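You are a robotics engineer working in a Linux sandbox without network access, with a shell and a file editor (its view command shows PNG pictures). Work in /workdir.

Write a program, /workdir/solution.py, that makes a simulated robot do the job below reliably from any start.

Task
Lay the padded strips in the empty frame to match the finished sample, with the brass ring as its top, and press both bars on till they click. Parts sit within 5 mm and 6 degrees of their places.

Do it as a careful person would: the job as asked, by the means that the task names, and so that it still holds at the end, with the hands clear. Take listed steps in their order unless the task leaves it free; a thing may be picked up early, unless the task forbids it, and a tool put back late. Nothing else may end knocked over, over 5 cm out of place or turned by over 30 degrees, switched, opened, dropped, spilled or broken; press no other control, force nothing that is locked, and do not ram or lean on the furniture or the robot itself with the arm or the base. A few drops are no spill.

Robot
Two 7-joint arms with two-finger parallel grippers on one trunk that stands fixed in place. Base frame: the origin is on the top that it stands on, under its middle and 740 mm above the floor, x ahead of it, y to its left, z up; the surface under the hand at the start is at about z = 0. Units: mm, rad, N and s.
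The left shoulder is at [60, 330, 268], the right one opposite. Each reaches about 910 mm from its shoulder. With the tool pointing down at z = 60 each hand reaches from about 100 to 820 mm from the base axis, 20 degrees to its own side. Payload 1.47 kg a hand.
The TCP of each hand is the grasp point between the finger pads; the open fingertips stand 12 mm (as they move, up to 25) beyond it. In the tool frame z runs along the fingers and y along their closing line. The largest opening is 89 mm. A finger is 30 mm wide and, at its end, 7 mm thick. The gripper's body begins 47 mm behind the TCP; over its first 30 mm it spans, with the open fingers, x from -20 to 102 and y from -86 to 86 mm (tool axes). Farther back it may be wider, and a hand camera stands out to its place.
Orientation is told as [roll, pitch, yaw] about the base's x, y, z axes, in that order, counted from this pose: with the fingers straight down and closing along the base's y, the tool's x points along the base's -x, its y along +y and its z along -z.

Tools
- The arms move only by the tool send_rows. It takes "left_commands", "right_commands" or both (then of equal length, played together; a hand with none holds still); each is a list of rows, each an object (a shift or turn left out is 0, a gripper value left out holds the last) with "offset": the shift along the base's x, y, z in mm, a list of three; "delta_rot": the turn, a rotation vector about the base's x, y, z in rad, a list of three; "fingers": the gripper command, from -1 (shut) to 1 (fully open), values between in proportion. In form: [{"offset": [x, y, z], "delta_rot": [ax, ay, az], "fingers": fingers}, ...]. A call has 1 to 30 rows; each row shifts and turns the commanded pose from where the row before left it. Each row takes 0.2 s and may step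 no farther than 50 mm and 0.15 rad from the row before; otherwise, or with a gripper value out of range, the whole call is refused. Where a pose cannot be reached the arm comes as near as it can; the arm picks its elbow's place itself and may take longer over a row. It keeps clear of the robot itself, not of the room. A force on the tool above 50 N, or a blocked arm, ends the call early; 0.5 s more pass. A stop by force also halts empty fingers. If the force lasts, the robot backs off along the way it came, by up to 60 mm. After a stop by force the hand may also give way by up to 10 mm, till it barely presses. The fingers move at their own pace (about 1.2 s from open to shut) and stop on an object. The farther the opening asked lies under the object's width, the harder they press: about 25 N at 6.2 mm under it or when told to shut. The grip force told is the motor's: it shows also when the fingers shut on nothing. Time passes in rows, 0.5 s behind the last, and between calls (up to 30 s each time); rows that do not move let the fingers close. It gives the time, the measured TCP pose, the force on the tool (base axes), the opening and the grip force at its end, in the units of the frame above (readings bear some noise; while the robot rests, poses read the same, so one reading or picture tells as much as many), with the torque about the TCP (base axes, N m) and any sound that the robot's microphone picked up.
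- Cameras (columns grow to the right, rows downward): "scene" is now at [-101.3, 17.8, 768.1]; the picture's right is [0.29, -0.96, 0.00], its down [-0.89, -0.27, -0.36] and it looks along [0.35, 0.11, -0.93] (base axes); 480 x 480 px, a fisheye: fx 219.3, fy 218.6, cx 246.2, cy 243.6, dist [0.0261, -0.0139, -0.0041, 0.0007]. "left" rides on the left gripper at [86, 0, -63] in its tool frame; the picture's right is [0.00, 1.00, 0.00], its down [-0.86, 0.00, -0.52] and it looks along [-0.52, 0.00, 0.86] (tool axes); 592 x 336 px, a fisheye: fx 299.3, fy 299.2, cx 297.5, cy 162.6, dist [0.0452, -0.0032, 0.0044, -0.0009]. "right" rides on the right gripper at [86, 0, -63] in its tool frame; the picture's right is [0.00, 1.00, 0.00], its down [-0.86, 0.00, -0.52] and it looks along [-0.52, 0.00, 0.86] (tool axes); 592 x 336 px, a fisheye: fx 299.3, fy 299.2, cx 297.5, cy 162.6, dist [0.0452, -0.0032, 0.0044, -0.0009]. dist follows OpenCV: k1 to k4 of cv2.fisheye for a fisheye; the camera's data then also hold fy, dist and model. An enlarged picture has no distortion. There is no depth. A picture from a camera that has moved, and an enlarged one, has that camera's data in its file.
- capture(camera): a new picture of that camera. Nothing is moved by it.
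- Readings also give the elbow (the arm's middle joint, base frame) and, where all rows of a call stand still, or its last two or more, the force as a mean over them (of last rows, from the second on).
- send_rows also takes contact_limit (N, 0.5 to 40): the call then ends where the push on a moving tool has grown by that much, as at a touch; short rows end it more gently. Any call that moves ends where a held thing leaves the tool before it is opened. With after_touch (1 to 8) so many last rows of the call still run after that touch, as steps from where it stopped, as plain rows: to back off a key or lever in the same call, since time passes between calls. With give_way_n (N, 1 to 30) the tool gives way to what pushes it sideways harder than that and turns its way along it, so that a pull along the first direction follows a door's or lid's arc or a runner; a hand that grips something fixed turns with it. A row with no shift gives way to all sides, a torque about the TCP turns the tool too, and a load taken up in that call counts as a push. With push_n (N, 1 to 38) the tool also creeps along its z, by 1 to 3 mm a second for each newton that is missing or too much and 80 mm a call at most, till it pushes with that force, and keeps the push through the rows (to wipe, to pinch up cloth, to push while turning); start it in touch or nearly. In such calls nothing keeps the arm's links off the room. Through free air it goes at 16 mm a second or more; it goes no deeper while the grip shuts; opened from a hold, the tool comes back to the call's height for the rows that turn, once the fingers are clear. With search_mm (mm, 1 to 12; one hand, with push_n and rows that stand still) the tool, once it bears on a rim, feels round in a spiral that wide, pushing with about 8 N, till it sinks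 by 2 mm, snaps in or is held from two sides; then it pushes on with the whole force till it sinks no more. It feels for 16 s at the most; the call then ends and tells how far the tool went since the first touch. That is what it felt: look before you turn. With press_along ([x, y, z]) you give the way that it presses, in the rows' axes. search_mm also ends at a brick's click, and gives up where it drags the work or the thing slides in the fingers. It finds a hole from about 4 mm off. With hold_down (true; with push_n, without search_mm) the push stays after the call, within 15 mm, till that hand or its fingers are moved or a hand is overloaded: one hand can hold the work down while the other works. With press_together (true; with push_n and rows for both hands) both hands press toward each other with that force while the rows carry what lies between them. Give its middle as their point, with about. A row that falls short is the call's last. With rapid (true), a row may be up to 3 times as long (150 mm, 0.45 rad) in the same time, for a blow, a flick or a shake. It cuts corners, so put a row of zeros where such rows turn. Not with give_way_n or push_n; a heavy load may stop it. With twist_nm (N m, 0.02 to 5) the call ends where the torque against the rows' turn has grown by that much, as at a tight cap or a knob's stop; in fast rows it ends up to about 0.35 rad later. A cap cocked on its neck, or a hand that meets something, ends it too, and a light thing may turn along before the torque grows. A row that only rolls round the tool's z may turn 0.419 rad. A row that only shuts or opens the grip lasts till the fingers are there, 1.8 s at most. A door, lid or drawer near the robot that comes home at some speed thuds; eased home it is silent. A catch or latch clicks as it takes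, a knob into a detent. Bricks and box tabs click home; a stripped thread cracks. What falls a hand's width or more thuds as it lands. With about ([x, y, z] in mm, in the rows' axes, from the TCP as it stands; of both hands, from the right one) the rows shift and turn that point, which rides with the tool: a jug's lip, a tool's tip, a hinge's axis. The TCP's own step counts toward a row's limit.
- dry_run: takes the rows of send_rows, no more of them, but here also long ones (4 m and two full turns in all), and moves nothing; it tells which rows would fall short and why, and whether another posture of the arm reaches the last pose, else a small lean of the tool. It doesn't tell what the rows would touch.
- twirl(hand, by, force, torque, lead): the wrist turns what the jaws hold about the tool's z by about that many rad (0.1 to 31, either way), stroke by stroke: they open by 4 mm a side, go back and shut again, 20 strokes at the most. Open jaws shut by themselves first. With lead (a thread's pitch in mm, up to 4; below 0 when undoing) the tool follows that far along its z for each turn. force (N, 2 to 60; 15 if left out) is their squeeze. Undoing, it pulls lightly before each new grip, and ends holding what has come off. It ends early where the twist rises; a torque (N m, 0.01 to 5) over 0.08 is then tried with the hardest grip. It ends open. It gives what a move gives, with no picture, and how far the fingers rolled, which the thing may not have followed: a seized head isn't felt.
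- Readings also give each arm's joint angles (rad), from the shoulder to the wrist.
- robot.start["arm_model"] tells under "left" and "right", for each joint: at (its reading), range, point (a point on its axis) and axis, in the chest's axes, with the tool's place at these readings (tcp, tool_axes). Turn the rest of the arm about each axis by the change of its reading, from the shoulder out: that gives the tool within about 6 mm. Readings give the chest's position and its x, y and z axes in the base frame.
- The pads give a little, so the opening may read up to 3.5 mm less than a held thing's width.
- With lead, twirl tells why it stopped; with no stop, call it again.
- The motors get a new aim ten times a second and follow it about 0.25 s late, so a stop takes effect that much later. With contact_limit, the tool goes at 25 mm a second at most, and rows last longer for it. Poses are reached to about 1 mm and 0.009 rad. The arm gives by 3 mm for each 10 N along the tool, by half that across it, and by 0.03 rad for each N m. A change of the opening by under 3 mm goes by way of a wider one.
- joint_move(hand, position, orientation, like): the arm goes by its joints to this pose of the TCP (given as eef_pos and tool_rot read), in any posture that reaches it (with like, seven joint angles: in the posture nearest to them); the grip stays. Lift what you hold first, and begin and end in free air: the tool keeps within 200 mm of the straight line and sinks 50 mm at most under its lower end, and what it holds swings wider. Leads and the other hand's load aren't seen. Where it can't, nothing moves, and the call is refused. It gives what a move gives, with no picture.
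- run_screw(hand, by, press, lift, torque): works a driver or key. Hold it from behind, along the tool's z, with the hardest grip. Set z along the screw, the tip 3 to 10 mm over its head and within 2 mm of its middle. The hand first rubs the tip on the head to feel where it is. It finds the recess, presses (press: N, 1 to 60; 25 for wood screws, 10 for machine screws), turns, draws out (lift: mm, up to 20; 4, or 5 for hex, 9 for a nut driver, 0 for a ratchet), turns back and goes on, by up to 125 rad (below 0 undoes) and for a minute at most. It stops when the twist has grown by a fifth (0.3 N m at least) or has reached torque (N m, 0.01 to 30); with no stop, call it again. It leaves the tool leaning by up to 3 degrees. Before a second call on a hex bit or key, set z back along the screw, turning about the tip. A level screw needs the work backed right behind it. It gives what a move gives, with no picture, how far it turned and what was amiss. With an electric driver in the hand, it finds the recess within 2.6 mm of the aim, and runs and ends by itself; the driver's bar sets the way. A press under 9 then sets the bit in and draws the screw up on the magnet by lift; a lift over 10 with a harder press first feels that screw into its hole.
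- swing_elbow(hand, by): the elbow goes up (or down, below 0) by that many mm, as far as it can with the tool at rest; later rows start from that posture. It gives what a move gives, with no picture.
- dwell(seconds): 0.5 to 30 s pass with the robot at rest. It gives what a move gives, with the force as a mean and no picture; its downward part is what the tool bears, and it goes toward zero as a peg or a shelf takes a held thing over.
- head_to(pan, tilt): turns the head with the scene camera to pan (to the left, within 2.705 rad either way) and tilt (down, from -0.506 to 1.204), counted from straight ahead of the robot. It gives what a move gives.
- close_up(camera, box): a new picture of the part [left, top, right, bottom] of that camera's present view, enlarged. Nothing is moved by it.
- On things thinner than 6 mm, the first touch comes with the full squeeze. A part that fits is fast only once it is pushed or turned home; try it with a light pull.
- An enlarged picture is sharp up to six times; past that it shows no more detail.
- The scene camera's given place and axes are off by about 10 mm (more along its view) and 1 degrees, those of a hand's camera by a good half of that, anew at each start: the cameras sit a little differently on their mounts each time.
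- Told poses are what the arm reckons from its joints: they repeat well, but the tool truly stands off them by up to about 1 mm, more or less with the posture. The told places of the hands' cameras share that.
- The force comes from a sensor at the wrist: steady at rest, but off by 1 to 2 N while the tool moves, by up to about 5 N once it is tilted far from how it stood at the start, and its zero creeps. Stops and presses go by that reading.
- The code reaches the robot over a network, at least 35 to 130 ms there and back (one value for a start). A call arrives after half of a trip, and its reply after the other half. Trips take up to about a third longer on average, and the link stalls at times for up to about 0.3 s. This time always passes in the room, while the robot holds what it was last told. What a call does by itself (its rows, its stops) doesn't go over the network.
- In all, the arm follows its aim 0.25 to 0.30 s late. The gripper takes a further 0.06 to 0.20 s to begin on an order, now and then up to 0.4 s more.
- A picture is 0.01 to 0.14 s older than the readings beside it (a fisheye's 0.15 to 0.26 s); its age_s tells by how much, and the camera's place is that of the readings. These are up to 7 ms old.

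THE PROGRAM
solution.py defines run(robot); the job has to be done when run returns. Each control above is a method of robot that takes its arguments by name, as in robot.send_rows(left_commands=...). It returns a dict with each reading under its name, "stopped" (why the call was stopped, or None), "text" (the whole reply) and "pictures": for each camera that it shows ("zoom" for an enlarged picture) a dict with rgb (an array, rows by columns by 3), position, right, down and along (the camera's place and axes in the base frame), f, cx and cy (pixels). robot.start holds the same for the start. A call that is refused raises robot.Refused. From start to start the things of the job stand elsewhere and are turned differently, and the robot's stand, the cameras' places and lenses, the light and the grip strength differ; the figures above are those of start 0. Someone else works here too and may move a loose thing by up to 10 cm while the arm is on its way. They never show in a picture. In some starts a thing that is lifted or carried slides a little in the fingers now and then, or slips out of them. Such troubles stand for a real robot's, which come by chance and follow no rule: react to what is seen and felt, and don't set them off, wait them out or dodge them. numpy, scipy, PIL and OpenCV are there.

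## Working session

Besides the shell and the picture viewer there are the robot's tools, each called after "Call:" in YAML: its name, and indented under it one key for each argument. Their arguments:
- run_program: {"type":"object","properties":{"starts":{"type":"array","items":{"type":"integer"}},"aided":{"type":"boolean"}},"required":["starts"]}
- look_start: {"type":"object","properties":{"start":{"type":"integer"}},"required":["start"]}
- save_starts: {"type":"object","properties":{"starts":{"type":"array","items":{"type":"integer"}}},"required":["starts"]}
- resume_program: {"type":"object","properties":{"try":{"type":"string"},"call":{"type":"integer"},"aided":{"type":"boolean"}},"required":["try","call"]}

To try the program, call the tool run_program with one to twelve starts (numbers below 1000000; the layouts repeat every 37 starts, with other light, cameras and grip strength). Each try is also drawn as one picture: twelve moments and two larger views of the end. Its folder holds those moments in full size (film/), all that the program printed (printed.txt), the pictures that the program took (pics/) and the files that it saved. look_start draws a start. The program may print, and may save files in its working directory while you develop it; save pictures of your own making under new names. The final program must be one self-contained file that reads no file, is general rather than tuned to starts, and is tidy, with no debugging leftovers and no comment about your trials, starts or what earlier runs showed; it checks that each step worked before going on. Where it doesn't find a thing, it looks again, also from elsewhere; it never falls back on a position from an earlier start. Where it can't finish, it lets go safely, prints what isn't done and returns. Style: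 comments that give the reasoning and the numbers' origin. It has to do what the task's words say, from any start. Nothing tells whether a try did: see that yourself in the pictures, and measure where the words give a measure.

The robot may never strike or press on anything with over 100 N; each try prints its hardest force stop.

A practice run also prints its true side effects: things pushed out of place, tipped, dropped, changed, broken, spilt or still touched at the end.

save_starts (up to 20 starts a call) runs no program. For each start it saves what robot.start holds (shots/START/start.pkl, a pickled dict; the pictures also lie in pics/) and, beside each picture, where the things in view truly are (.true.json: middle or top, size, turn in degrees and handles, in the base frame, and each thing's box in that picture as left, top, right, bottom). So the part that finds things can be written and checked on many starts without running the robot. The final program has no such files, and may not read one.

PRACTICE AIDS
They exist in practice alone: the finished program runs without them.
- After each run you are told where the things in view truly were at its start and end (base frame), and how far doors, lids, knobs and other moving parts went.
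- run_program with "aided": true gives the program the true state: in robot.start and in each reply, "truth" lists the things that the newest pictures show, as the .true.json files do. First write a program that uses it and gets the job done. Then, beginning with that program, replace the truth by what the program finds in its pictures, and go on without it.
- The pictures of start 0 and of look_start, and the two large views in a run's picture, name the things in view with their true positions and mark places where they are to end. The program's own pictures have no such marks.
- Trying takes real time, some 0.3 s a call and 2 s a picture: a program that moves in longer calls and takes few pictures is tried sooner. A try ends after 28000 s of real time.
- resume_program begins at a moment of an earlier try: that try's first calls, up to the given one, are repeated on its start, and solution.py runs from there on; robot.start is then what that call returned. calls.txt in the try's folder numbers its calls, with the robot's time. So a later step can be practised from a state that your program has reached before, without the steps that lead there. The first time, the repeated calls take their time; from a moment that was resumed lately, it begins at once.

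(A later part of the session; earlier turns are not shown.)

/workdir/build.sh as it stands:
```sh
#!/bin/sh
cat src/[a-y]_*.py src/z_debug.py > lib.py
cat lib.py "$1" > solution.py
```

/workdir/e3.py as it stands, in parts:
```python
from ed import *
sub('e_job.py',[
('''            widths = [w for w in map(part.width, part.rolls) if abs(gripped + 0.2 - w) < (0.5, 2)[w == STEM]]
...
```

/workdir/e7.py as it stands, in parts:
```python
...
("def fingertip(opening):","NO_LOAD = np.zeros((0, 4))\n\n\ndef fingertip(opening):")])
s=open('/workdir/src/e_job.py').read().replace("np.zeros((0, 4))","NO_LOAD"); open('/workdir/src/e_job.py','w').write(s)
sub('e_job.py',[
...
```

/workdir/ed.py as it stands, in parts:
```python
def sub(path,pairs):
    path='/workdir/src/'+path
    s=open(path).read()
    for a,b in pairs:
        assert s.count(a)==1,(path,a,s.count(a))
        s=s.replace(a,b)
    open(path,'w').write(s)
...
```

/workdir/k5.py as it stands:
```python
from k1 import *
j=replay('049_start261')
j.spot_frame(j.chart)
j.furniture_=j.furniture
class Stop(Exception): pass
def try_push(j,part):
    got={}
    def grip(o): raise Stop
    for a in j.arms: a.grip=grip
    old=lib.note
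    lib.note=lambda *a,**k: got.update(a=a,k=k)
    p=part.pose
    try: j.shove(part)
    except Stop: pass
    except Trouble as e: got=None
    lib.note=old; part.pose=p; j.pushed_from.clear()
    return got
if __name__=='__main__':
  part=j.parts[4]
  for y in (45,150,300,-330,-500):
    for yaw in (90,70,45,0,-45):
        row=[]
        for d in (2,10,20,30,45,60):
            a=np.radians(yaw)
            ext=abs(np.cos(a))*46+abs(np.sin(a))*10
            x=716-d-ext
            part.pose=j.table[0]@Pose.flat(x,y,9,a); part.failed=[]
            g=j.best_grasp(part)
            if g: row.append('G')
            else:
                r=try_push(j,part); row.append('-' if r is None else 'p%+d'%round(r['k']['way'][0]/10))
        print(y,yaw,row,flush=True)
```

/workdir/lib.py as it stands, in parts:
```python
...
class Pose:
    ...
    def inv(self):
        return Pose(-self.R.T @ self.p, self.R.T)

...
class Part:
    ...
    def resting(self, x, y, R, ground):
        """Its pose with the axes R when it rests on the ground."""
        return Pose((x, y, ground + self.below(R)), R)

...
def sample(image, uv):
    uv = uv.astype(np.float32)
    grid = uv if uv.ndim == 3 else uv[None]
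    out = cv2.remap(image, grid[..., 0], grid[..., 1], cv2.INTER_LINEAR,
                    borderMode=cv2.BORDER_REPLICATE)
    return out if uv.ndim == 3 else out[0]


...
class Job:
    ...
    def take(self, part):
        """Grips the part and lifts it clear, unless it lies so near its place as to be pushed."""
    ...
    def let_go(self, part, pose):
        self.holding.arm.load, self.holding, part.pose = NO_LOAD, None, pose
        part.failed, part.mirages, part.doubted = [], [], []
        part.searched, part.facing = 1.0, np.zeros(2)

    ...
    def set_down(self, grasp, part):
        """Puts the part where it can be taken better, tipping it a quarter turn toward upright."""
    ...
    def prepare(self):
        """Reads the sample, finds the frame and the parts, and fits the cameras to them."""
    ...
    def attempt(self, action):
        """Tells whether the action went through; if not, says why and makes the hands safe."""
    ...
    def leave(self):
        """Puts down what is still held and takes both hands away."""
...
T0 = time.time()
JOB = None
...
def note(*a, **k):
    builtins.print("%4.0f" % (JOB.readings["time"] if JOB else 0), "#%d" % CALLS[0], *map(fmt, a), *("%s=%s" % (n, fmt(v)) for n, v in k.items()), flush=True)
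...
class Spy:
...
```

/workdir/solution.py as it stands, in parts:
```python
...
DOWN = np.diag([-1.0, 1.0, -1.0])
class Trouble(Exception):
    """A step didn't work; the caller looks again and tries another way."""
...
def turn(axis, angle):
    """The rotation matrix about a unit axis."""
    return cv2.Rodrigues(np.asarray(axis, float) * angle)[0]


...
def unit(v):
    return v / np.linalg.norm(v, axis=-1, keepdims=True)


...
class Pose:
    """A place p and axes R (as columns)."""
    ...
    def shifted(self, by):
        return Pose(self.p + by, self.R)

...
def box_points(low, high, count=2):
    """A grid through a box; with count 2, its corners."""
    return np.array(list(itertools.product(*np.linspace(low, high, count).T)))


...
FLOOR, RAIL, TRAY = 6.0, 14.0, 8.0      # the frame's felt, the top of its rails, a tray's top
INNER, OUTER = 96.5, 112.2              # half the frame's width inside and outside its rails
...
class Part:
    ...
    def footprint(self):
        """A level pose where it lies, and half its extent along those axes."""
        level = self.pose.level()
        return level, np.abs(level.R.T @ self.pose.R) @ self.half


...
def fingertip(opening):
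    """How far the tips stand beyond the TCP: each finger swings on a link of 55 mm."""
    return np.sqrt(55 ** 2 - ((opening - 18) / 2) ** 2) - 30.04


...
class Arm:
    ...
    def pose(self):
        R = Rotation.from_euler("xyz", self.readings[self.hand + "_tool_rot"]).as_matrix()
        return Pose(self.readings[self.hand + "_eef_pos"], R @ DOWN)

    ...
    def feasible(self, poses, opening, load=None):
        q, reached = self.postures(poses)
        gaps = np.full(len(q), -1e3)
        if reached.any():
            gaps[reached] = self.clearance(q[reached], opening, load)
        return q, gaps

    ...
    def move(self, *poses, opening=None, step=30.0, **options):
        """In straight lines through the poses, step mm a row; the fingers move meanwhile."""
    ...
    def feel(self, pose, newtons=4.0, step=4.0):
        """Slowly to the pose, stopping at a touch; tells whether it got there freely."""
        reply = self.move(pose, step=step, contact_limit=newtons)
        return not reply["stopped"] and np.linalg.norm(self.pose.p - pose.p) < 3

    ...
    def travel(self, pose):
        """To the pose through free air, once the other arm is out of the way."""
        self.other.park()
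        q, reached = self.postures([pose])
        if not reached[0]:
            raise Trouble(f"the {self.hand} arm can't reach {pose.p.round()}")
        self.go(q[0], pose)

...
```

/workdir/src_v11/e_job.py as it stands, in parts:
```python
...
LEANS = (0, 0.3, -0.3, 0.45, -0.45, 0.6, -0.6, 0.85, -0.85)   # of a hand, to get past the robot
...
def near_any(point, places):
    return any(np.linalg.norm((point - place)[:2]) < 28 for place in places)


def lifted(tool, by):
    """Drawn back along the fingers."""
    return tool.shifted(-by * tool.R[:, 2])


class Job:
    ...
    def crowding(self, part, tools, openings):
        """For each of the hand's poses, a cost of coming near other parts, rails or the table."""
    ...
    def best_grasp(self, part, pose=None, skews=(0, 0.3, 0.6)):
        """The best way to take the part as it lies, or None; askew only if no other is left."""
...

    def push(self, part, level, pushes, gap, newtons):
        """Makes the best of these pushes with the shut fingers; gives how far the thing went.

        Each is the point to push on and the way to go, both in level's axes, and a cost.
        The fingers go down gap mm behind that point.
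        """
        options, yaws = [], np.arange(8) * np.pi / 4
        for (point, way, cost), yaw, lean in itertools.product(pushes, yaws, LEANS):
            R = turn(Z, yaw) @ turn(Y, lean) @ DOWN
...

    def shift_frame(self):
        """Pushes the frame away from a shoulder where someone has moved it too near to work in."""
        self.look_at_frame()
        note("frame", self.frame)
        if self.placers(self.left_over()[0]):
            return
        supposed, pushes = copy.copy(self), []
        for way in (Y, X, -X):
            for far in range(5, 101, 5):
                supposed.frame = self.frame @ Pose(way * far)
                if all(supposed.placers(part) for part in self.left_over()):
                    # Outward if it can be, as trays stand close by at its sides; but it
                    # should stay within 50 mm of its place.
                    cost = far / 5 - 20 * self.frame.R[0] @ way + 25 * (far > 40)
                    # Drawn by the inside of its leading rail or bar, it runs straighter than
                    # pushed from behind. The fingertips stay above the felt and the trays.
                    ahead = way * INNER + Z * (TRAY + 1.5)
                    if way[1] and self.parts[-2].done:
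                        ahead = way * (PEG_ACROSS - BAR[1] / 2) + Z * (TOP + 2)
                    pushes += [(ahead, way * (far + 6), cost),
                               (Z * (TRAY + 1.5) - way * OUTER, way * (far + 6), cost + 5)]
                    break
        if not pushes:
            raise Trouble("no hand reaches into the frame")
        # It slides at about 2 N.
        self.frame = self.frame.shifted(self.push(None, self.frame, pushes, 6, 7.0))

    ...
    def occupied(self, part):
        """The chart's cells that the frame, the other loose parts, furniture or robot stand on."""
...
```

```bash
cd /workdir && cat > /tmp/e.py <<'EOF'
from ed import *
s=open('src/e_job.py').read()
a=s.index('    def push(self, part, level, pushes, gap, newtons):'); b=s.index('    def shift_frame(self):')
new='''    def push(self, part, level, pushes, newtons):
        """Makes the best of these pushes with the shut fingers; gives how far the thing went.

        Each is the point to push on and the way to go, both in level's axes, the gap behind
        that point where the fingers go down, and a cost. With no gap they come down on the
        thing's top and draw it along.
        """
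        options, yaws = [], np.arange(8) * np.pi / 4
        for (point, way, gap, cost), yaw, lean in itertools.product(pushes, yaws, LEANS):
            # The shut fingertips measure 30 by 14 mm. Leaning, they push with a short edge;
            # they draw with a long one, which needs less room beyond it.
            R = turn(Z, yaw) @ turn(Y if gap else X, lean) @ DOWN
            tips = box_points((-15, -7, fingertip(0)), (15, 7, fingertip(0))) @ R.T
            lowest = tips[tips[:, 2] < tips[:, 2].min() + 1].mean(0)
            back = unit(way) * ((tips @ unit(way)).max() + gap) + Z * lowest[2] if gap else lowest
            options.append((level @ Pose(point - back, R), level.R @ (way + gap * unit(way)), gap,
                            cost + 10 * abs(lean)))
        starts, ways, behind, costs = zip(*options)
        # A push that is needed again from the same place hasn't worked.
        costs += 3 * self.crowding(part, starts, [0] * len(starts)) + [
            20 * sum(near_any(start.p, [p]) for p in self.pushed_from) for start in starts]
        poses = [*starts, *(s.shifted(Z * 45) for s in starts), *map(Pose.shifted, starts, ways)]
        ranked = []
        for arm in self.arms:
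            gaps = arm.feasible(poses, 0)[1].reshape(3, -1).min(0)
            ranked += [(costs[i] - min(gaps[i], 10) / 2, i, arm) for i in np.flatnonzero(gaps > 0)]
        if not ranked:
            raise Trouble(f"no hand can get at {part or 'the frame'}")
        _, i, arm = min(ranked, key=lambda r: r[0])
        start, way, gap = lifted(starts[i], arm.tip_error), ways[i], behind[i]
        note("push", arm.hand, start, way=way, gap=gap, cost=_)
        self.pushed_from.append(start.p)
        arm.grip(0)
        arm.travel(start.shifted(Z * 45))
        free = arm.feel(start)
        note("  down", arm.pose, free=free, force=arm.force)
        if gap and free:
            arm.feel(start.shifted(way), newtons)
        elif not gap and not free:
            arm.move(arm.aim.shifted(way), step=4, push_n=newtons, press_along=[0, 0, -1])
            arm.aim = arm.pose
        note("  pushed", arm.pose, force=arm.force)
        went = max(0, (arm.pose.p - start.p) @ unit(way) - gap)
        clear = arm.aim.shifted(-min(gap, 4) * unit(way))
        arm.move(clear, clear.shifted(Z * 50))
        arm.grip(32)
        return went * unit(way)

    def shove(self, part):
        """Moves a part that can't be gripped toward more room, where a hand can get at it."""
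        level, half = part.footprint()
        room = self.room(~self.occupied(part))
        outline = box_points(-half * (1, 1, 0), half * (1, 1, 0), 5)
        part.failed.clear()
        part.doubts += 1

        def cost_of(way):
            stuck = self.best_grasp(part, part.pose.shifted(level.R @ way)) is None
            return 20 * stuck - np.minimum(self.chart.at(room, level(outline + way)), 25).mean()

        pushes = []
        for way in (X, -X, Y, -Y):
            cost = cost_of(35 * way)
            pushes += [((X * at - way) * half, 35 * way, 4, cost)
                       for at in ((-0.7, 0, 0.7) if way[1] else (0,))]
        # Close along a wall no finger gets behind it. A hand needs some 45 mm there.
        for bearing in np.arange(8) * np.pi / 4:
            way = turn(Z, bearing) @ X * 55
            cost = cost_of(way) + 8
            pushes += [((X * at + Z) * half - 4 * Z, way, 0, cost + 5 * abs(at))
                       for at in (-0.6, 0, 0.6)]
        # A strip slides at under 1 N; more means that it has met something.
        part.pose = part.pose.shifted(self.push(part, level, pushes, 3.0))

'''
open('src/e_job.py','w').write(s[:a]+new+s[b:])
sub('e_job.py',[('''                    pushes += [(ahead, way * (far + 6), cost),
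                               (Z * (TRAY + 1.5) - way * OUTER, way * (far + 6), cost + 5)]''','''                    pushes += [(ahead, way * (far + 6), 6, cost),
                               (Z * (TRAY + 1.5) - way * OUTER, way * (far + 6), 6, cost + 5)]'''),
("self.push(None, self.frame, pushes, 6, 7.0)","self.push(None, self.frame, pushes, 7.0)")])
EOF
PYTHONPATH=. python3 /tmp/e.py && ./build.sh r1.py && cp /tmp/final_049.py solution.py && sed -i "s/'p%+d'%round(r\['k'\]\['way'\]\[0\]\/10)/('p' if r['k']['gap'] else 'd')+'%+d'%round(r['k']['way'][0]\/10)/; s/for y in (45,150,300,-330,-500)/for y in (45,150,420,-330,-780)/; s/(2,10,20,30,45,60)/(0,5,10,20,30,45)/; s/(90,70,45,0,-45)/(90,80,70,-70)/" k5.py && time OMP_NUM_THREADS=1 python3 k5.py
```

```text
45 90 ['-', '-', 'd-4', 'd-4', 'd-4', 'G']
45 80 ['-', 'd-3', 'd-3', 'd-3', 'G', 'G']
45 70 ['d-5', 'd-2', 'p-4', 'p-4', 'G', 'G']
45 -70 ['G', 'G', 'G', 'G', 'G', 'G']
150 90 ['-', '-', 'd-4', 'd-4', 'd-4', 'G']
150 80 ['d-3', 'd-3', 'd-3', 'G', 'G', 'G']
150 70 ['G', 'G', 'G', 'G', 'G', 'G']
150 -70 ['G', 'G', 'G', 'G', 'G', 'G']
420 90 ['-', '-', '-', 'd-4', 'd-4', 'G']
420 80 ['-', 'd-4', 'd-4', 'G', 'G', 'G']
420 70 ['G', 'G', 'G', 'G', 'G', 'G']
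420 -70 ['d-5', 'd-5', 'd-5', 'd-5', 'G', 'G']
-330 90 ['-', '-', 'd-4', 'd-4', 'd-4', 'G']
-330 80 ['d-4', 'd-4', 'd-4', 'G', 'G', 'G']
-330 70 ['G', 'G', 'G', 'G', 'G', 'G']
-330 -70 ['d-5', 'd-5', 'd-5', 'd-5', 'G', 'G']
-780 90 ['-', '-', 'd-4', 'd-4', 'd-4', 'G']
-780 80 ['d-3', 'd-3', 'd-3', 'd-3', 'G', 'G']
-780 70 ['d-5', 'd-5', 'p-4', 'p-4', 'G', 'G']
-780 -70 ['G', 'G', 'G', 'G', 'G', 'G']
real	4m48.905s
user	4m23.094s
sys	0m25.354s
```

```bash
cd /workdir && cat > r_wall.py <<'EOF'


def run(robot):
    global JOB
    job = JOB = Job(Spy(robot))
    rng = np.random.default_rng(int(robot.start["pictures"]["scene"]["rgb"].sum()))
    job.prepare()
    part = job.parts[rng.choice([1, 2, 4, 4, 6, 8, 12, 17])]
    d = rng.choice([4, 10, 18])
    note("EXPERIMENT", part, d=d)
    for _ in range(8):
        if job.holding and not job.holding.direct:
            job.attempt(lambda: job.set_down(job.holding, part))
        if job.holding: break
        job.attempt(lambda: job.take(part))
    grasp = job.holding; arm = grasp.arm
    table, _, (far, _, _) = job.table
    side = 1 if arm.hand == 'left' else -1
    for extra, yaw in itertools.product((20, 60, 120), (np.pi / 2, -np.pi / 2)):
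        y = table.inv()(job.sample.p)[1] + side * (130 + part.half[0] + extra)
        pose = part.resting(*table((far - 85, y, 0))[:2], turn(Z, table.yaw + yaw), 0)
        tool = pose @ grasp.held.inv()
        if arm.feasible([tool, tool.shifted(65 * Z)], grasp.width + 8)[1].min() > 0: break
    else:
        note("no place"); job.leave(); return
    arm.travel(tool.shifted(65 * Z)); arm.feel(tool.shifted(Z * 16), 3.0, step=5); arm.feel(tool.shifted(-6 * Z), 2.0, step=2)
    arm.grip(grasp.width + 8); job.let_go(part, pose); arm.move(arm.aim.shifted(Z * 70))
    level, half = part.footprint(); way = Y * np.sign(level.R[0, 1])
    part.pose = part.pose.shifted(job.push(part, level, [(-way * half, way * (85 - half[1] - d), 4, 0)], 3.0))
    job.pushed_from.clear()
    note("AT WALL", part.pose, far=far, table=table)
    for _ in range(8):
        if job.holding: break
        job.attempt(lambda: job.take(part))
    note("RESULT", job.holding is not None)
    job.leave()
    note("END", real=time.time() - T0)
EOF
./build.sh r_wall.py
```

```text
(no output)
```

Call:
run_program:
  starts: [261,252,253,254,255,256]
  aided: true

```text
start 261: the program ran to its end; ended at 171 s after 114 calls; force stops 0; side effects: none; picture: runs/050_start261/film.png
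truly, at the start (base frame, mm): patchwork frame middle [367.0, -170.0, 11.0], turned -90.0 degrees; long padded strip middle [245.0, 152.0, 17.0], turned -90.0 degrees; short padded strip middle [156.0, -108.0, 9.0], turned 170.0 degrees; short padded strip middle [289.0, 236.0, 17.0], turned 103.0 degrees; short padded strip middle [452.0, -44.0, 10.0], turned 6.0 degrees; long padded strip middle [341.0, 162.0, 17.0], turned -90.0 degrees; short padded strip middle [122.0, 160.0, 9.0], turned 49.0 degrees; short padded strip middle [433.0, 273.0, 15.0], turned 171.0 degrees; long padded strip middle [622.0, 66.0, 9.0], turned 65.0 degrees; short padded strip middle [437.0, 152.0, 17.0], turned -90.0 degrees; padded square middle [138.0, -6.0, 9.0], turned 18.0 degrees; short padded strip middle [226.0, -424.0, 17.0], turned 173.0 degrees; long padded strip middle [400.0, -577.0, 17.0], turned 103.0 degrees; long padded strip middle [60.0, -513.0, 9.0], turned -62.0 degrees; short padded strip middle [542.0, -456.0, 14.0], turned -180.0 degrees; long padded strip middle [352.0, -378.0, 17.0], turned -93.0 degrees
truly, at the end (base frame, mm): patchwork frame middle [366.0, -170.0, 11.0], turned -90.0 degrees; long padded strip middle [245.0, 152.0, 17.0], turned -90.0 degrees; short padded strip middle [156.0, -108.0, 9.0], turned 170.0 degrees; short padded strip middle [289.0, 236.0, 17.0], turned 103.0 degrees; short padded strip middle [452.0, -44.0, 10.0], turned 6.0 degrees; long padded strip middle [341.0, 162.0, 17.0], turned -90.0 degrees; short padded strip middle [122.0, 160.0, 9.0], turned 49.0 degrees; short padded strip middle [433.0, 273.0, 15.0], turned 171.0 degrees; long padded strip middle [623.0, 66.0, 9.0], turned 65.0 degrees; short padded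 strip middle [437.0, 152.0, 17.0], turned -90.0 degrees; padded square middle [609.0, 184.0, 9.0], turned 67.0 degrees; short padded strip middle [226.0, -424.0, 17.0], turned 173.0 degrees; long padded strip middle [400.0, -577.0, 17.0], turned 103.0 degrees; short padded strip middle [542.0, -456.0, 14.0], turned -180.0 degrees; long padded strip middle [352.0, -378.0, 17.0], turned -93.0 degrees; long padded strip middle [345.0, -532.0, 17.0], turned -93.0 degrees
.0|-1.322 0.027 0.315> belief=0.50 odds=0.10 o=0.42
  88 #69 fit the red piece of 32 mm <137.8 -7.0 9.0|-0.000 -0.000 0.311> q=0.93 L=32.00 o=0.74 e=[1 1] truth=[138.0, -6.0, 9.0],18.0,0
  94 #72 grip left <139.4 -5.8 38.2|-0.002 -0.002 -2.828> want=[139.7 -6.3 37.8] width=31.60 direct=True skew=False
 107 #79 push left <588.9 63.0 38.0|0.000 -0.450 0.023> way=[69 1.6 0] gap=4 cost=34.43
 119 #83   down <588.9 63.1 37.2|-0.000 -0.450 0.026> free=True force=[0 -0.2 0.2]
 120 #84   pushed <593.5 62.9 37.2|0.000 -0.450 0.024> force=[0 -0.3 0.4]
 123 #86 AT WALL <633.9 64.0 9.0|0.000 0.000 1.594> far=719.58 table=<0.0 0.0 0.0|0.000 0.000 0.023>
 123 #86 look left z=115.00 slant=0.50 side=0.00 across=0.50
solution.py:1842: UserWarning: Gimbal lock detected. Setting third angle to zero since it is not possible to uniquely determine all angles.
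  if self.locate(part, view):
 126 #89 locate the red piece of 32 mm ('<658.4 64.8 9.0|-2.766 1.571 0.000>', '32.00', '0.38', np.int64(1)) ('<655.9 64.6 13.0|-2.874 1.571 0.000>', '31.91', '0.80', np.int64(1))
 130 #93    way <652.7 65.7 16.0|1.243 1.570 0.969> belief=0.50 odds=100.00 o=0.86
 130 #93    way <652.4 65.2 17.5|0.152 1.098 -1.736> belief=0.50 odds=1.00 o=0.24
 130 #93    way <648.7 64.9 17.3|2.688 1.436 -2.513> belief=0.50 odds=2.23 o=0.28
 130 #93    way <653.3 65.2 16.0|-0.730 1.569 2.203> belief=0.50 odds=1.00 o=0.71
 130 #93 fit the red piece of 32 mm <652.7 65.7 16.0|1.243 1.570 0.969> q=0.82 L=32.00 o=0.86 e=[1 1] truth=[652.0, 66.0, 16.0],75.0,90
 130 #93 look right z=170.00 slant=0.50 side=0.45 across=0.04
 142 #99    way <652.7 65.7 16.0|1.241 1.570 0.966> belief=0.50 odds=100.00 o=0.58
 142 #99    way <652.6 65.1 17.7|0.190 1.132 -1.728> belief=0.50 odds=1.00 o=0.17
 142 #99    way <650.0 67.1 17.4|1.473 1.455 2.636> belief=0.50 odds=1.00 o=0.19
 142 #99    way <653.3 65.2 16.0|-0.727 1.569 2.205> belief=0.50 odds=1.00 o=0.47
 142 #99 fit the red piece of 32 mm <652.7 65.7 16.0|1.241 1.570 0.966> q=0.82 L=32.00 o=0.58 e=[1 1] truth=[652.0, 66.0, 16.0],75.0,90
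 154 #104 grip right <651.9 63.5 47.4|0.000 -0.002 -1.845> want=[652.1 63.8 46.8] width=18.00 direct=False skew=False
 155 #105 RESULT True
 155 #105 set down [620 180 4.3] <601.5 185.1 41.6|0.650 0.000 -1.963> way=1.00
 163 #108 down <601.5 185.2 41.9|0.648 -0.000 -1.967> want=[601.5 185.1 41.6] force=[0.3 -0.1 0.4]
 168 #112 peek <567.7 198.5 109.0|0.648 -0.000 -1.967> 22.00 [0.3 -0.4 -0.4] [609.0, 184.0, 9.0],67.0,0
 171 #114 END real=202.16

start 252: the program ran to its end; ended at 150 s after 109 calls; force stops 0; side effects: none; picture: runs/050_start252/film.png
truly, at the start (base frame, mm): patchwork frame middle [381.0, -71.0, 11.0], turned -87.0 degrees; long padded strip middle [245.0, 248.0, 17.0], turned -87.0 degrees; short padded strip middle [468.0, 136.0, 17.0], turned -46.0 degrees; short padded strip middle [72.0, 181.0, 9.0], turned -44.0 degrees; short padded strip middle [299.0, 147.0, 17.0], turned -87.0 degrees; long padded strip middle [346.0, 234.0, 17.0], turned 102.0 degrees; short padded strip middle [136.0, 43.0, 9.0], turned 140.0 degrees; short padded strip middle [387.0, 287.0, 17.0], turned -87.0 degrees; long padded strip middle [396.0, 143.0, 17.0], turned -87.0 degrees; short padded strip middle [511.0, 319.0, 17.0], turned -173.0 degrees; padded square middle [606.0, 117.0, 9.0], turned -12.0 degrees; short padded strip middle [160.0, -496.0, 9.0], turned -71.0 degrees; long padded strip middle [204.0, -316.0, 9.0], turned 85.0 degrees; long padded strip middle [296.0, -425.0, 17.0], turned -168.0 degrees; short padded strip middle [377.0, -337.0, 17.0], turned -7.0 degrees; long padded strip middle [541.0, -320.0, 14.0], turned -60.0 degrees
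truly, at the end (base frame, mm): patchwork frame middle [381.0, -71.0, 11.0], turned -87.0 degrees; long padded strip middle [245.0, 248.0, 17.0], turned -87.0 degrees; short padded strip middle [468.0, 136.0, 17.0], turned -46.0 degrees; short padded strip middle [72.0, 181.0, 9.0], turned -44.0 degrees; short padded strip middle [299.0, 147.0, 17.0], turned -87.0 degrees; long padded strip middle [346.0, 234.0, 17.0], turned 102.0 degrees; short padded strip middle [136.0, 43.0, 9.0], turned 140.0 degrees; short padded strip middle [387.0, 287.0, 17.0], turned -87.0 degrees; long padded strip middle [650.0, -331.0, 9.0], turned 90.0 degrees; short padded strip middle [511.0, 319.0, 17.0], turned -173.0 degrees; padded square middle [606.0, 117.0, 9.0], turned -12.0 degrees; short padded strip middle [160.0, -496.0, 9.0], turned -71.0 degrees; long padded strip middle [204.0, -316.0, 9.0], turned 85.0 degrees; long padded strip middle [296.0, -425.0, 17.0], turned -168.0 degrees; short padded strip middle [377.0, -337.0, 17.0], turned -7.0 degrees; long padded strip middle [541.0, -320.0, 14.0], turned -60.0 degrees
4 -72.2 0.0|0.000 0.000 -1.516> mount=[-3.2 4.4 11 -0.4 -0.9 -0.7] tip=0.08
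  69 #53 calibrated right <365.4 -72.1 0.0|0.000 0.000 -1.515> mount=[-4.7 6.7 -8.9 -1.1 0.2 -0.2] tip=-0.12
  73 #61 EXPERIMENT the cream piece of 92 mm d=10
  73 #61 look right z=115.00 slant=0.50 side=0.00 across=0.50
  82 #65 locate the cream piece of 92 mm ('<398.5 143.1 13.0|0.000 0.000 1.621>', '95.39', '0.90', np.int64(1)) ('<398.5 143.1 13.0|0.000 0.000 1.622>', '95.36', '0.91', np.int64(1)) ('<494.6 327.4 13.0|0.000 0.000 -3.131>', '95.98', '0.80', np.int64(-1))
  87 #69    way <395.9 142.7 17.0|-0.001 0.000 1.632> belief=1.00 odds=1.00 o=0.88
  87 #69    way <394.7 143.0 20.2|1.863 0.014 1.623> belief=0.50 odds=0.01 o=0.74
  87 #69    way <396.2 143.0 19.5|-1.275 -0.002 1.624> belief=0.50 odds=1.00 o=0.72
  87 #69 fit the cream piece of 92 mm <395.9 142.7 17.0|-0.001 0.000 1.632> q=0.89 L=91.72 o=0.88 e=[1 1] truth=[396.0, 143.0, 17.0],-87.0,0
  96 #75 grip right <396.9 132.2 44.9|0.002 0.004 -1.515> want=[396.4 133.1 45.3] width=19.60 direct=True skew=False
 109 #82 push right <609.1 -270.9 36.5|0.000 -0.300 0.797> way=[69 0.8 0] gap=4 cost=-2.00
 115 #85   down <609.3 -270.6 35.8|0.000 -0.302 0.798> free=True force=[-0.1 0.2 0.3]
 116 #86   pushed <622.1 -271.0 37.3|-0.002 -0.302 0.799> force=[-0.2 0.2 2.3]
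 119 #88 AT WALL <652.2 -270.5 9.0|0.000 0.000 -1.560> far=725.15 table=<0.0 0.0 0.0|0.000 0.000 0.011>
 119 #88 look right z=170.00 slant=0.50 side=0.00 across=0.46
 122 #91 locate the cream piece of 92 mm ('<648.6 -270.4 9.0|0.000 0.000 -1.561>', '91.57', '0.89', np.int64(1)) ('<647.0 -271.2 13.0|0.000 0.000 1.580>', '90.06', '0.89', np.int64(1))
 127 #96    way <648.4 -269.7 9.0|0.000 0.001 -1.562> belief=1.00 odds=1.00 o=0.87
 127 #96    way <648.5 -270.0 10.0|1.571 -0.001 -1.565> belief=0.50 odds=1.00 o=0.60
 127 #96    way <647.2 -270.8 12.7|-1.851 0.033 -1.546> belief=0.50 odds=0.08 o=0.77
 127 #96 fit the cream piece of 92 mm <648.4 -269.7 9.0|0.000 0.001 -1.562> q=0.88 L=91.26 o=0.87 e=[1 1] truth=[648.0, -271.0, 9.0],90.0,0
 134 #100 grip right <647.9 -270.3 38.0|-0.007 -0.005 1.580> want=[648.4 -269.7 37.3] width=19.60 direct=True skew=False
 136 #101 RESULT True
 136 #101 set down [650 -330 1.6] <650.0 -330.4 38.0|0.000 0.000 1.571> way=0
 143 #104 down <650.0 -331.0 38.2|0.002 -0.002 1.573> want=[650 -330.4 38] force=[0 0 0.7]
 146 #107 peek <650.0 -330.9 108.6|0.000 -0.002 1.573> 27.50 [0 -0.4 0.2] [650.0, -331.0, 9.0],90.0,0
 150 #109 END real=177.23

start 253: the program ran to its end; ended at 153 s after 109 calls; force stops 0; side effects: none; picture: runs/050_start253/film.png
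truly, at the start (base frame, mm): patchwork frame middle [366.0, 230.0, 11.0], turned -90.0 degrees; long padded strip middle [245.0, 552.0, 17.0], turned -90.0 degrees; short padded strip middle [73.0, 570.0, 9.0], turned 149.0 degrees; short padded strip middle [293.0, 582.0, 17.0], turned -90.0 degrees; short padded strip middle [578.0, 448.0, 9.0], turned 48.0 degrees; long padded strip middle [341.0, 562.0, 17.0], turned -90.0 degrees; short padded strip middle [333.0, 689.0, 10.0], turned 179.0 degrees; long padded strip middle [350.0, 404.0, 17.0], turned 95.0 degrees; short padded strip middle [437.0, 552.0, 17.0], turned -90.0 degrees; padded square middle [433.0, 389.0, 17.0], turned 20.0 degrees; short padded strip middle [158.0, 148.0, 9.0], turned -91.0 degrees; long padded strip middle [154.0, -166.0, 9.0], turned -31.0 degrees; long padded strip middle [379.0, 34.0, 17.0], turned 29.0 degrees; short padded strip middle [537.0, -167.0, 17.0], turned -104.0 degrees; long padded strip middle [393.0, -94.0, 17.0], turned 97.0 degrees; long padded strip middle [381.0, -209.0, 17.0], turned 26.0 degrees
truly, at the end (base frame, mm): patchwork frame middle [366.0, 230.0, 11.0], turned -90.0 degrees; long padded strip middle [245.0, 552.0, 17.0], turned -90.0 degrees; short padded strip middle [293.0, 582.0, 17.0], turned -90.0 degrees; short padded strip middle [578.0, 448.0, 9.0], turned 48.0 degrees; long padded strip middle [341.0, 562.0, 17.0], turned -90.0 degrees; short padded strip middle [333.0, 689.0, 10.0], turned 179.0 degrees; long padded strip middle [350.0, 404.0, 17.0], turned 95.0 degrees; short padded strip middle [437.0, 552.0, 17.0], turned -90.0 degrees; padded square middle [619.0, 570.0, 9.0], turned 22.0 degrees; short padded strip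 middle [158.0, 148.0, 9.0], turned -91.0 degrees; long padded strip middle [154.0, -166.0, 9.0], turned -31.0 degrees; long padded strip middle [379.0, 34.0, 17.0], turned 29.0 degrees; short padded strip middle [537.0, -167.0, 17.0], turned -104.0 degrees; long padded strip middle [393.0, -94.0, 17.0], turned 97.0 degrees; long padded strip middle [381.0, -209.0, 17.0], turned 26.0 degrees; long padded strip middle [242.0, -112.0, 14.0], turned 157.0 degrees
  46 #37 calibrated right <351.8 230.0 0.0|0.000 0.000 -1.566> mount=[2.9 4.7 4 -0.4 0.7 -0.7] tip=-0.02
  78 #60 calibrated left <351.5 230.1 0.0|0.000 0.000 -1.571> mount=[-0.4 -0.1 -10.2 -0.3 -1 0.2] tip=-0.02
  82 #68 EXPERIMENT the red piece of 32 mm d=10
  82 #68 look left z=115.00 slant=0.50 side=0.00 across=0.50
  92 #72 locate the red piece of 32 mm ('<434.4 387.2 13.0|0.000 0.000 1.908>', '32.00', '0.91', np.int64(1)) ('<434.4 385.7 13.0|0.000 0.000 1.917>', '27.40', '0.98', np.int64(1))
  94 #75    way <433.2 389.0 17.0|-0.000 -0.000 -2.780> belief=1.00 odds=1.00 o=0.86
  94 #75    way <432.1 391.6 16.0|1.571 -0.002 -2.801> belief=0.50 odds=1.00 o=0.58
  94 #75    way <435.1 384.9 17.1|-1.220 -0.031 -2.755> belief=0.50 odds=1.00 o=0.45
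  94 #75 fit the red piece of 32 mm <433.2 389.0 17.0|-0.000 -0.000 -2.780> q=0.95 L=32.00 o=0.86 e=[1 1] truth=[433.0, 389.0, 17.0],20.0,0
 102 #78 grip left <433.3 388.8 45.0|-0.002 0.000 -1.208> want=[433.2 389 45] width=31.60 direct=True skew=False
 113 #84 push left <603.9 438.1 36.6|0.000 -0.300 -0.788> way=[63 -0.2 0] gap=4 cost=-2.00
 119 #87   down <603.7 438.2 35.7|-0.002 -0.302 -0.787> free=True force=[-0.7 0 -0.5]
 120 #88   pushed <618.1 438.2 37.4|-0.002 -0.302 -0.787> force=[-0.2 -0.3 0.5]
 123 #90 AT WALL <654.2 438.0 9.0|0.000 0.000 -1.573> far=727.84 table=<0.0 0.0 0.0|0.000 0.000 -0.003>
 123 #90 look left z=115.00 slant=0.50 side=-0.45 across=0.45
 126 #93 locate the red piece of 32 mm ('<650.1 439.3 9.0|0.000 0.000 -1.536>', '32.00', '0.92', np.int64(1)) ('<649.7 441.6 13.0|0.000 0.000 -3.115>', '27.31', '0.95', np.int64(1))
 128 #96    way <650.1 438.9 9.0|0.000 0.000 -1.537> belief=1.00 odds=1.00 o=0.83
 128 #96    way <644.6 439.4 16.0|1.568 -0.000 -1.558> belief=0.50 odds=1.00 o=0.30
 128 #96    way <651.9 442.0 16.0|-1.570 -0.001 -1.803> belief=0.50 odds=0.10 o=0.24
 128 #96 fit the red piece of 32 mm <650.1 438.9 9.0|0.000 0.000 -1.537> q=0.93 L=32.00 o=0.83 e=[1 1] truth=[649.0, 439.0, 9.0],1.0,0
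 134 #99 grip left <649.7 438.6 37.7|-0.002 0.001 -1.538> want=[650.1 438.9 37] width=31.60 direct=True skew=False
 136 #100 RESULT True
 136 #100 set down [620 570 5.1] <620.1 569.8 37.7|0.000 0.000 -1.178> way=0
 145 #103 down <620.0 569.8 37.6|0.000 0.002 -1.180> want=[620.1 569.8 37.7] force=[-0.5 0.2 0]
 148 #106 peek <619.9 570.0 107.5|0.000 0.002 -1.180> 39.70 [-0.6 -0.3 -1.2] [619.0, 570.0, 9.0],22.0,0
 153 #109 END real=179.34

start 254: the program ran to its end; ended at 171 s after 111 calls; force stops 0; side effects: none; picture: runs/050_start254/film.png
truly, at the start (base frame, mm): patchwork frame middle [382.0, 234.0, 11.0], turned -89.0 degrees; long padded strip middle [246.0, 562.0, 17.0], turned -93.0 degrees; short padded strip middle [174.0, 476.0, 9.0], turned 123.0 degrees; short padded strip middle [296.0, 589.0, 17.0], turned -93.0 degrees; short padded strip middle [363.0, 711.0, 9.0], turned -13.0 degrees; long padded strip middle [342.0, 566.0, 17.0], turned -93.0 degrees; short padded strip middle [58.0, 523.0, 9.0], turned -112.0 degrees; short padded strip middle [645.0, 470.0, 9.0], turned -30.0 degrees; long padded strip middle [198.0, 271.0, 9.0], turned 89.0 degrees; short padded strip middle [419.0, 456.0, 17.0], turned -76.0 degrees; padded square middle [269.0, 400.0, 17.0], turned -118.0 degrees; short padded strip middle [245.0, -18.0, 17.0], turned -90.0 degrees; long padded strip middle [482.0, -21.0, 17.0], turned -75.0 degrees; long padded strip middle [148.0, -69.0, 9.0], turned -92.0 degrees; short padded strip middle [56.0, -188.0, 9.0], turned 98.0 degrees; long padded strip middle [321.0, -165.0, 17.0], turned -173.0 degrees
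truly, at the end (base frame, mm): patchwork frame middle [382.0, 234.0, 11.0], turned -89.0 degrees; long padded strip middle [246.0, 562.0, 17.0], turned -93.0 degrees; short padded strip middle [296.0, 589.0, 17.0], turned -93.0 degrees; short padded strip middle [363.0, 711.0, 9.0], turned -13.0 degrees; long padded strip middle [342.0, 566.0, 17.0], turned -93.0 degrees; short padded strip middle [680.0, 479.0, 9.0], turned -21.0 degrees; long padded strip middle [198.0, 271.0, 9.0], turned 89.0 degrees; short padded strip middle [419.0, 456.0, 17.0], turned -76.0 degrees; padded square middle [269.0, 400.0, 17.0], turned -118.0 degrees; short padded strip middle [245.0, -18.0, 17.0], turned -90.0 degrees; long padded strip middle [482.0, -21.0, 17.0], turned -75.0 degrees; long padded strip middle [148.0, -69.0, 9.0], turned -92.0 degrees; short padded strip middle [56.0, -188.0, 9.0], turned 98.0 degrees; long padded strip middle [650.0, 598.0, 9.0], turned 112.0 degrees; long padded strip middle [172.0, 147.0, 9.0], turned 69.0 degrees; long padded strip middle [260.0, -240.0, 10.0], turned -28.0 degrees
  43 #31 calibrated right <366.8 233.6 0.0|0.000 0.000 -1.546> mount=[-2.1 4.5 -2.1 0.3 0.3 -1.2] tip=-0.02
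  75 #54 calibrated left <367.2 233.3 0.0|0.000 0.000 -1.546> mount=[6.7 3.5 -15 -0.2 1.7 -0.8] tip=0.28
  83 #63 EXPERIMENT the pink piece of 132 mm d=4
  83 #63 look left z=115.00 slant=0.50 side=0.00 across=0.50
  90 #67 locate the pink piece of 132 mm ('<321.6 -162.8 13.0|0.000 0.000 0.130>', '135.75', '0.96', np.int64(1)) ('<321.3 -161.7 13.0|0.000 0.000 0.129>', '138.52', '0.97', np.int64(1))
  96 #71    way <321.6 -165.4 17.0|0.000 -0.001 0.131> belief=1.00 odds=1.00 o=0.92
  96 #71    way <321.2 -164.7 18.0|1.569 0.000 0.126> belief=0.50 odds=1.00 o=0.40
  96 #71    way <321.3 -165.7 18.0|-1.568 0.003 0.142> belief=0.50 odds=0.10 o=0.56
  96 #71 fit the pink piece of 132 mm <321.6 -165.4 17.0|0.000 -0.001 0.131> q=0.97 L=133.17 o=0.92 e=[1 1] truth=[321.0, -165.0, 17.0],-173.0,0
 102 #74 grip left <321.7 -165.3 46.0|0.002 -0.002 0.128> want=[321.6 -165.4 45.7] width=19.50 direct=True skew=False
 117 #81 push left <613.3 415.0 36.8|0.000 -0.300 -0.785> way=[75 0 0] gap=4 cost=-0.64
 123 #84   down <613.2 415.6 36.2|0.002 -0.297 -0.785> free=True force=[0.1 0.5 0.1]
 128 #85   pushed <687.6 415.5 35.8|0.002 -0.297 -0.784> force=[0 0.3 0]
 130 #87 AT WALL <717.8 415.0 9.0|0.000 0.000 -1.571> far=732.50 table=<0.0 0.0 0.0|0.000 0.000 0.000>
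 130 #87 look left z=250.00 slant=0.50 side=-0.45 across=0.63
 136 #91 locate the pink piece of 132 mm ('<716.1 430.3 9.0|0.000 0.000 -1.197>', '133.75', '0.82', np.int64(1)) ('<714.0 429.0 13.0|0.000 0.000 1.959>', '135.43', '0.94', np.int64(1))
 144 #96    way <709.3 426.7 20.7|-0.194 -0.138 2.046> belief=1.00 odds=1.00 o=0.92
 144 #96    way <708.4 426.7 22.1|1.227 -0.160 2.057> belief=0.50 odds=1.00 o=0.69
 144 #96    way <709.5 426.8 21.7|-1.511 -0.149 2.044> belief=0.50 odds=1.00 o=0.87
 144 #96 fit the pink piece of 132 mm <709.3 426.7 20.7|-0.194 -0.138 2.046> q=0.94 L=133.63 o=0.92 e=[1 1] truth=[710.0, 425.0, 20.0],117.0,13
 152 #101 grip left <679.5 473.4 54.7|0.195 -0.157 -1.152> want=[679.3 473.3 55.7] width=19.50 direct=False skew=False
 154 #102 RESULT True
 154 #102 set down [650 600 5.1] <627.3 654.8 35.6|-0.000 -0.300 -1.178> way=0
 162 #105 down <627.2 655.1 36.8|0.002 -0.302 -1.180> want=[627.3 654.8 35.6] force=[0.5 0 1.1]
 164 #108 peek <624.2 660.2 105.3|0.000 -0.302 -1.178> 27.50 [0.6 0.4 0.1] [650.0, 598.0, 9.0],112.0,0
 171 #111 END real=200.95

start 255: the program ran to its end; ended at 152 s after 103 calls; force stops 0; side effects: none; picture: runs/050_start255/film.png
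truly, at the start (base frame, mm): patchwork frame middle [373.0, -165.0, 11.0], turned -87.0 degrees; long padded strip middle [143.0, 120.0, 14.0], turned -9.0 degrees; short padded strip middle [210.0, -149.0, 9.0], turned -75.0 degrees; short padded strip middle [292.0, 240.0, 17.0], turned -112.0 degrees; short padded strip middle [282.0, 62.0, 17.0], turned -92.0 degrees; long padded strip middle [351.0, 220.0, 17.0], turned -90.0 degrees; short padded strip middle [127.0, -39.0, 9.0], turned 82.0 degrees; short padded strip middle [177.0, 209.0, 14.0], turned 20.0 degrees; long padded strip middle [387.0, 3.0, 17.0], turned 177.0 degrees; short padded strip middle [656.0, 54.0, 9.0], turned -134.0 degrees; padded square middle [473.0, 72.0, 17.0], turned 125.0 degrees; short padded strip middle [150.0, -471.0, 9.0], turned 117.0 degrees; long padded strip middle [170.0, -635.0, 9.0], turned 50.0 degrees; long padded strip middle [264.0, -419.0, 17.0], turned -83.0 degrees; short padded strip middle [158.0, -307.0, 9.0], turned 55.0 degrees; long padded strip middle [335.0, -456.0, 17.0], turned -101.0 degrees
truly, at the end (base frame, mm): patchwork frame middle [373.0, -165.0, 11.0], turned -87.0 degrees; long padded strip middle [143.0, 120.0, 14.0], turned -9.0 degrees; short padded strip middle [210.0, -149.0, 9.0], turned -75.0 degrees; short padded strip middle [292.0, 240.0, 17.0], turned -112.0 degrees; short padded strip middle [282.0, 62.0, 17.0], turned -92.0 degrees; long padded strip middle [351.0, 220.0, 17.0], turned -90.0 degrees; short padded strip middle [127.0, -39.0, 9.0], turned 82.0 degrees; short padded strip middle [177.0, 209.0, 14.0], turned 20.0 degrees; long padded strip middle [387.0, 3.0, 17.0], turned 177.0 degrees; short padded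 strip middle [656.0, 54.0, 9.0], turned -134.0 degrees; padded square middle [473.0, 72.0, 17.0], turned 125.0 degrees; short padded strip middle [150.0, -471.0, 9.0], turned 117.0 degrees; long padded strip middle [170.0, -635.0, 9.0], turned 50.0 degrees; long padded strip middle [264.0, -419.0, 17.0], turned -83.0 degrees; short padded strip middle [158.0, -307.0, 9.0], turned 55.0 degrees; long padded strip middle [591.0, -450.0, 9.0], turned 68.0 degrees
  38 #30 calibrated left <356.2 -166.0 0.0|0.000 0.000 -1.518> mount=[2.4 -2.4 -18.4 -0.4 0.7 -0.3] tip=-0.12
  70 #53 calibrated right <356.3 -167.1 0.0|0.000 0.000 -1.522> mount=[1.6 -4.6 -12 -1 -0.1 0.4] tip=-0.52
  76 #61 EXPERIMENT the pink piece of 132 mm d=18
  76 #61 look right z=115.00 slant=0.50 side=0.00 across=0.50
  86 #65 locate the pink piece of 132 mm ('<332.2 -455.7 13.0|0.000 0.000 1.364>', '134.74', '0.93', np.int64(1)) ('<330.6 -455.1 13.0|0.000 0.000 1.363>', '138.40', '0.97', np.int64(1))
  91 #69    way <333.7 -456.5 17.0|-0.000 0.001 1.364> belief=1.00 odds=1.00 o=0.93
  91 #69    way <333.6 -456.2 18.9|1.281 0.005 1.369> belief=0.50 odds=1.00 o=0.81
  91 #69    way <333.6 -456.4 18.0|-1.571 0.000 1.365> belief=0.50 odds=0.10 o=0.67
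  91 #69 fit the pink piece of 132 mm <333.7 -456.5 17.0|-0.000 0.001 1.364> q=0.97 L=133.64 o=0.93 e=[1 1] truth=[335.0, -456.0, 17.0],-101.0,0
  98 #72 grip right <333.1 -456.3 45.1|-0.004 -0.002 -1.778> want=[333.7 -456.5 44.9] width=19.50 direct=True skew=False
 111 #78 push right <617.6 -391.0 36.1|0.000 -0.300 0.770> way=[61 -1 0] gap=4 cost=-2.00
 117 #81   down <617.4 -391.3 35.2|-0.000 -0.302 0.770> free=True force=[-0.3 0.1 0]
 118 #82   pushed <629.0 -391.4 37.2|-0.002 -0.302 0.771> force=[-0.4 0.1 2.6]
 121 #84 AT WALL <659.0 -391.8 9.0|0.000 0.000 -1.586> far=742.66 table=<0.0 0.0 0.0|0.000 0.000 -0.016>
 121 #84 look right z=170.00 slant=0.50 side=0.00 across=0.46
 124 #87 locate the pink piece of 132 mm ('<655.6 -392.4 9.0|0.000 0.000 -1.592>', '132.38', '0.97', np.int64(1)) ('<653.7 -393.4 13.0|0.000 0.000 1.550>', '129.90', '0.96', np.int64(1))
 129 #91    way <655.4 -392.2 9.0|0.000 0.001 -1.592> belief=1.00 odds=1.00 o=0.90
 129 #91    way <655.4 -392.5 10.0|1.571 -0.001 -1.593> belief=0.50 odds=1.00 o=0.62
 129 #91    way <654.3 -392.5 10.0|-1.570 -0.001 -1.598> belief=0.50 odds=0.10 o=0.56
 129 #91 fit the pink piece of 132 mm <655.4 -392.2 9.0|0.000 0.001 -1.592> q=0.96 L=131.86 o=0.90 e=[1 1] truth=[656.0, -392.0, 9.0],89.0,0
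 134 #94 grip right <655.1 -392.2 37.2|0.000 -0.002 1.552> want=[655.4 -392.3 36.9] width=19.50 direct=True skew=False
 136 #95 RESULT True
 136 #95 set down [590 -450 1.2] <590.0 -449.9 37.2|0.000 0.000 1.178> way=0
 144 #98 down <590.0 -450.1 37.6|-0.002 0.002 1.182> want=[590 -449.9 37.2] force=[-0.3 0.1 0.6]
 146 #101 peek <589.3 -449.5 107.6|-0.002 0.002 1.182> 27.60 [-0.4 0.2 0.2] [591.0, -450.0, 9.0],68.0,0
 152 #103 END real=178.56

start 256: the program ran to its end; ended at 208 s after 127 calls; force stops 0; side effects: none; picture: runs/050_start256/film.png
truly, at the start (base frame, mm): patchwork frame middle [367.0, -270.0, 11.0], turned -90.0 degrees; long padded strip middle [153.0, -103.0, 14.0], turned -166.0 degrees; short padded strip middle [133.0, -221.0, 9.0], turned -140.0 degrees; short padded strip middle [398.0, 178.0, 9.0], turned -1.0 degrees; short padded strip middle [97.0, 64.0, 9.0], turned 93.0 degrees; long padded strip middle [341.0, 62.0, 17.0], turned -90.0 degrees; short padded strip middle [420.0, 52.0, 17.0], turned 169.0 degrees; short padded strip middle [587.0, -43.0, 9.0], turned -81.0 degrees; long padded strip middle [143.0, -25.0, 9.0], turned -10.0 degrees; short padded strip middle [423.0, -59.0, 17.0], turned -88.0 degrees; padded square middle [567.0, 114.0, 9.0], turned -37.0 degrees; short padded strip middle [84.0, -742.0, 9.0], turned -34.0 degrees; long padded strip middle [406.0, -462.0, 17.0], turned -82.0 degrees; long padded strip middle [297.0, -478.0, 17.0], turned -85.0 degrees; short padded strip middle [230.0, -493.0, 17.0], turned 96.0 degrees; long padded strip middle [358.0, -704.0, 17.0], turned -92.0 degrees
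truly, at the end (base frame, mm): patchwork frame middle [367.0, -270.0, 11.0], turned -90.0 degrees; long padded strip middle [153.0, -103.0, 14.0], turned -166.0 degrees; short padded strip middle [133.0, -221.0, 9.0], turned -140.0 degrees; short padded strip middle [398.0, 178.0, 9.0], turned -1.0 degrees; short padded strip middle [97.0, 64.0, 9.0], turned 93.0 degrees; long padded strip middle [341.0, 62.0, 17.0], turned -90.0 degrees; short padded strip middle [420.0, 52.0, 17.0], turned 169.0 degrees; short padded strip middle [586.0, -43.0, 9.0], turned -81.0 degrees; long padded strip middle [143.0, -25.0, 9.0], turned -10.0 degrees; short padded strip middle [423.0, -59.0, 17.0], turned -88.0 degrees; padded square middle [567.0, 114.0, 9.0], turned -37.0 degrees; short padded strip middle [84.0, -742.0, 9.0], turned -34.0 degrees; long padded strip middle [406.0, -462.0, 17.0], turned -82.0 degrees; long padded strip middle [297.0, -478.0, 17.0], turned -85.0 degrees; short padded strip middle [230.0, -493.0, 17.0], turned 96.0 degrees; long padded strip middle [621.0, 29.0, 9.0], turned 90.0 degrees
ant=[358.5 -703.5 45.5] width=19.70 direct=False skew=False
 100 #74 set down [620 60 1.6] <620.0 60.1 37.2|0.000 0.000 1.571> way=0
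 111 #78 down <620.2 60.2 39.6|-0.003 0.002 1.569> want=[620 60.1 37.2] force=[-0.7 0 0.8]
 114 #81 peek <620.1 60.1 109.5|-0.005 0.000 1.569> 28.40 [-0.4 0 -0.3] [620.0, 59.0, 9.0],-90.0,0
 114 #81 look left z=115.00 slant=0.50 side=0.00 across=0.50
 126 #87 locate the pink piece of 132 mm ('<620.9 59.3 9.0|0.000 0.000 1.571>', '132.92', '0.97', np.int64(1)) ('<618.8 59.4 13.0|0.000 0.000 1.572>', '129.45', '0.96', np.int64(1))
 131 #91    way <620.6 59.7 9.0|-0.000 -0.001 1.573> belief=1.00 odds=1.00 o=0.91
 131 #91    way <620.5 58.5 12.6|1.276 -0.003 1.569> belief=0.50 odds=1.00 o=0.70
 131 #91    way <620.6 59.4 10.0|-1.570 0.001 1.573> belief=0.50 odds=1.00 o=0.57
 131 #91 fit the pink piece of 132 mm <620.6 59.7 9.0|-0.000 -0.001 1.573> q=0.96 L=132.17 o=0.91 e=[1 1] truth=[620.0, 59.0, 9.0],-90.0,0
 137 #94 grip left <620.6 59.2 38.4|0.003 -0.003 1.574> want=[620.6 59.7 37.9] width=19.70 direct=True skew=False
 152 #101 push left <585.2 -58.4 36.6|0.000 0.850 -3.124> way=[69 1.2 0] gap=4 cost=20.91
 159 #104   down <585.1 -58.2 46.0|0.000 0.853 -3.122> free=False force=[-0.1 0.3 0.9]
 159 #104   pushed <585.1 -58.2 46.0|0.000 0.853 -3.122> force=[-0.1 0.3 0.9]
 162 #106 AT WALL <627.7 -57.6 9.0|0.000 0.000 -1.553> far=711.54 table=<0.0 0.0 0.0|0.000 0.000 0.018>
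 162 #106 look left z=115.00 slant=0.50 side=0.00 across=0.50
 172 #110 locate the pink piece of 132 mm ('<628.5 -57.8 9.0|0.000 0.000 -1.555>', '132.47', '0.96', np.int64(1)) ('<626.4 -57.8 13.0|0.000 0.000 1.585>', '128.94', '0.96', np.int64(1))
 185 #115    way <627.9 -57.6 9.0|0.001 -0.000 -1.555> belief=1.00 odds=1.00 o=0.85
 185 #115    way <628.0 -57.2 10.0|1.571 0.002 -1.558> belief=0.50 odds=1.00 o=0.52
 185 #115    way <627.5 -55.9 12.9|-1.238 -0.007 -1.555> belief=0.50 odds=1.00 o=0.75
 185 #115 fit the pink piece of 132 mm <627.9 -57.6 9.0|0.001 -0.000 -1.555> q=0.97 L=131.51 o=0.85 e=[1 1] truth=[628.0, -58.0, 9.0],91.0,0
 191 #118 grip left <627.8 -57.8 38.9|0.002 0.003 -1.557> want=[627.9 -57.6 37.9] width=19.70 direct=True skew=False
 192 #119 RESULT True
 192 #119 set down [620 30 4.7] <620.0 29.9 38.9|0.000 0.000 -1.571> way=0
 200 #122 down <619.9 29.2 41.7|0.000 0.000 -1.568> want=[620 29.9 38.9] force=[0 0.1 0.9]
 204 #125 peek <619.6 29.8 112.5|0.000 -0.002 -1.568> 28.10 [-0.1 0.3 -0.3] [621.0, 29.0, 9.0],90.0,0
 208 #127 END real=239.50
```

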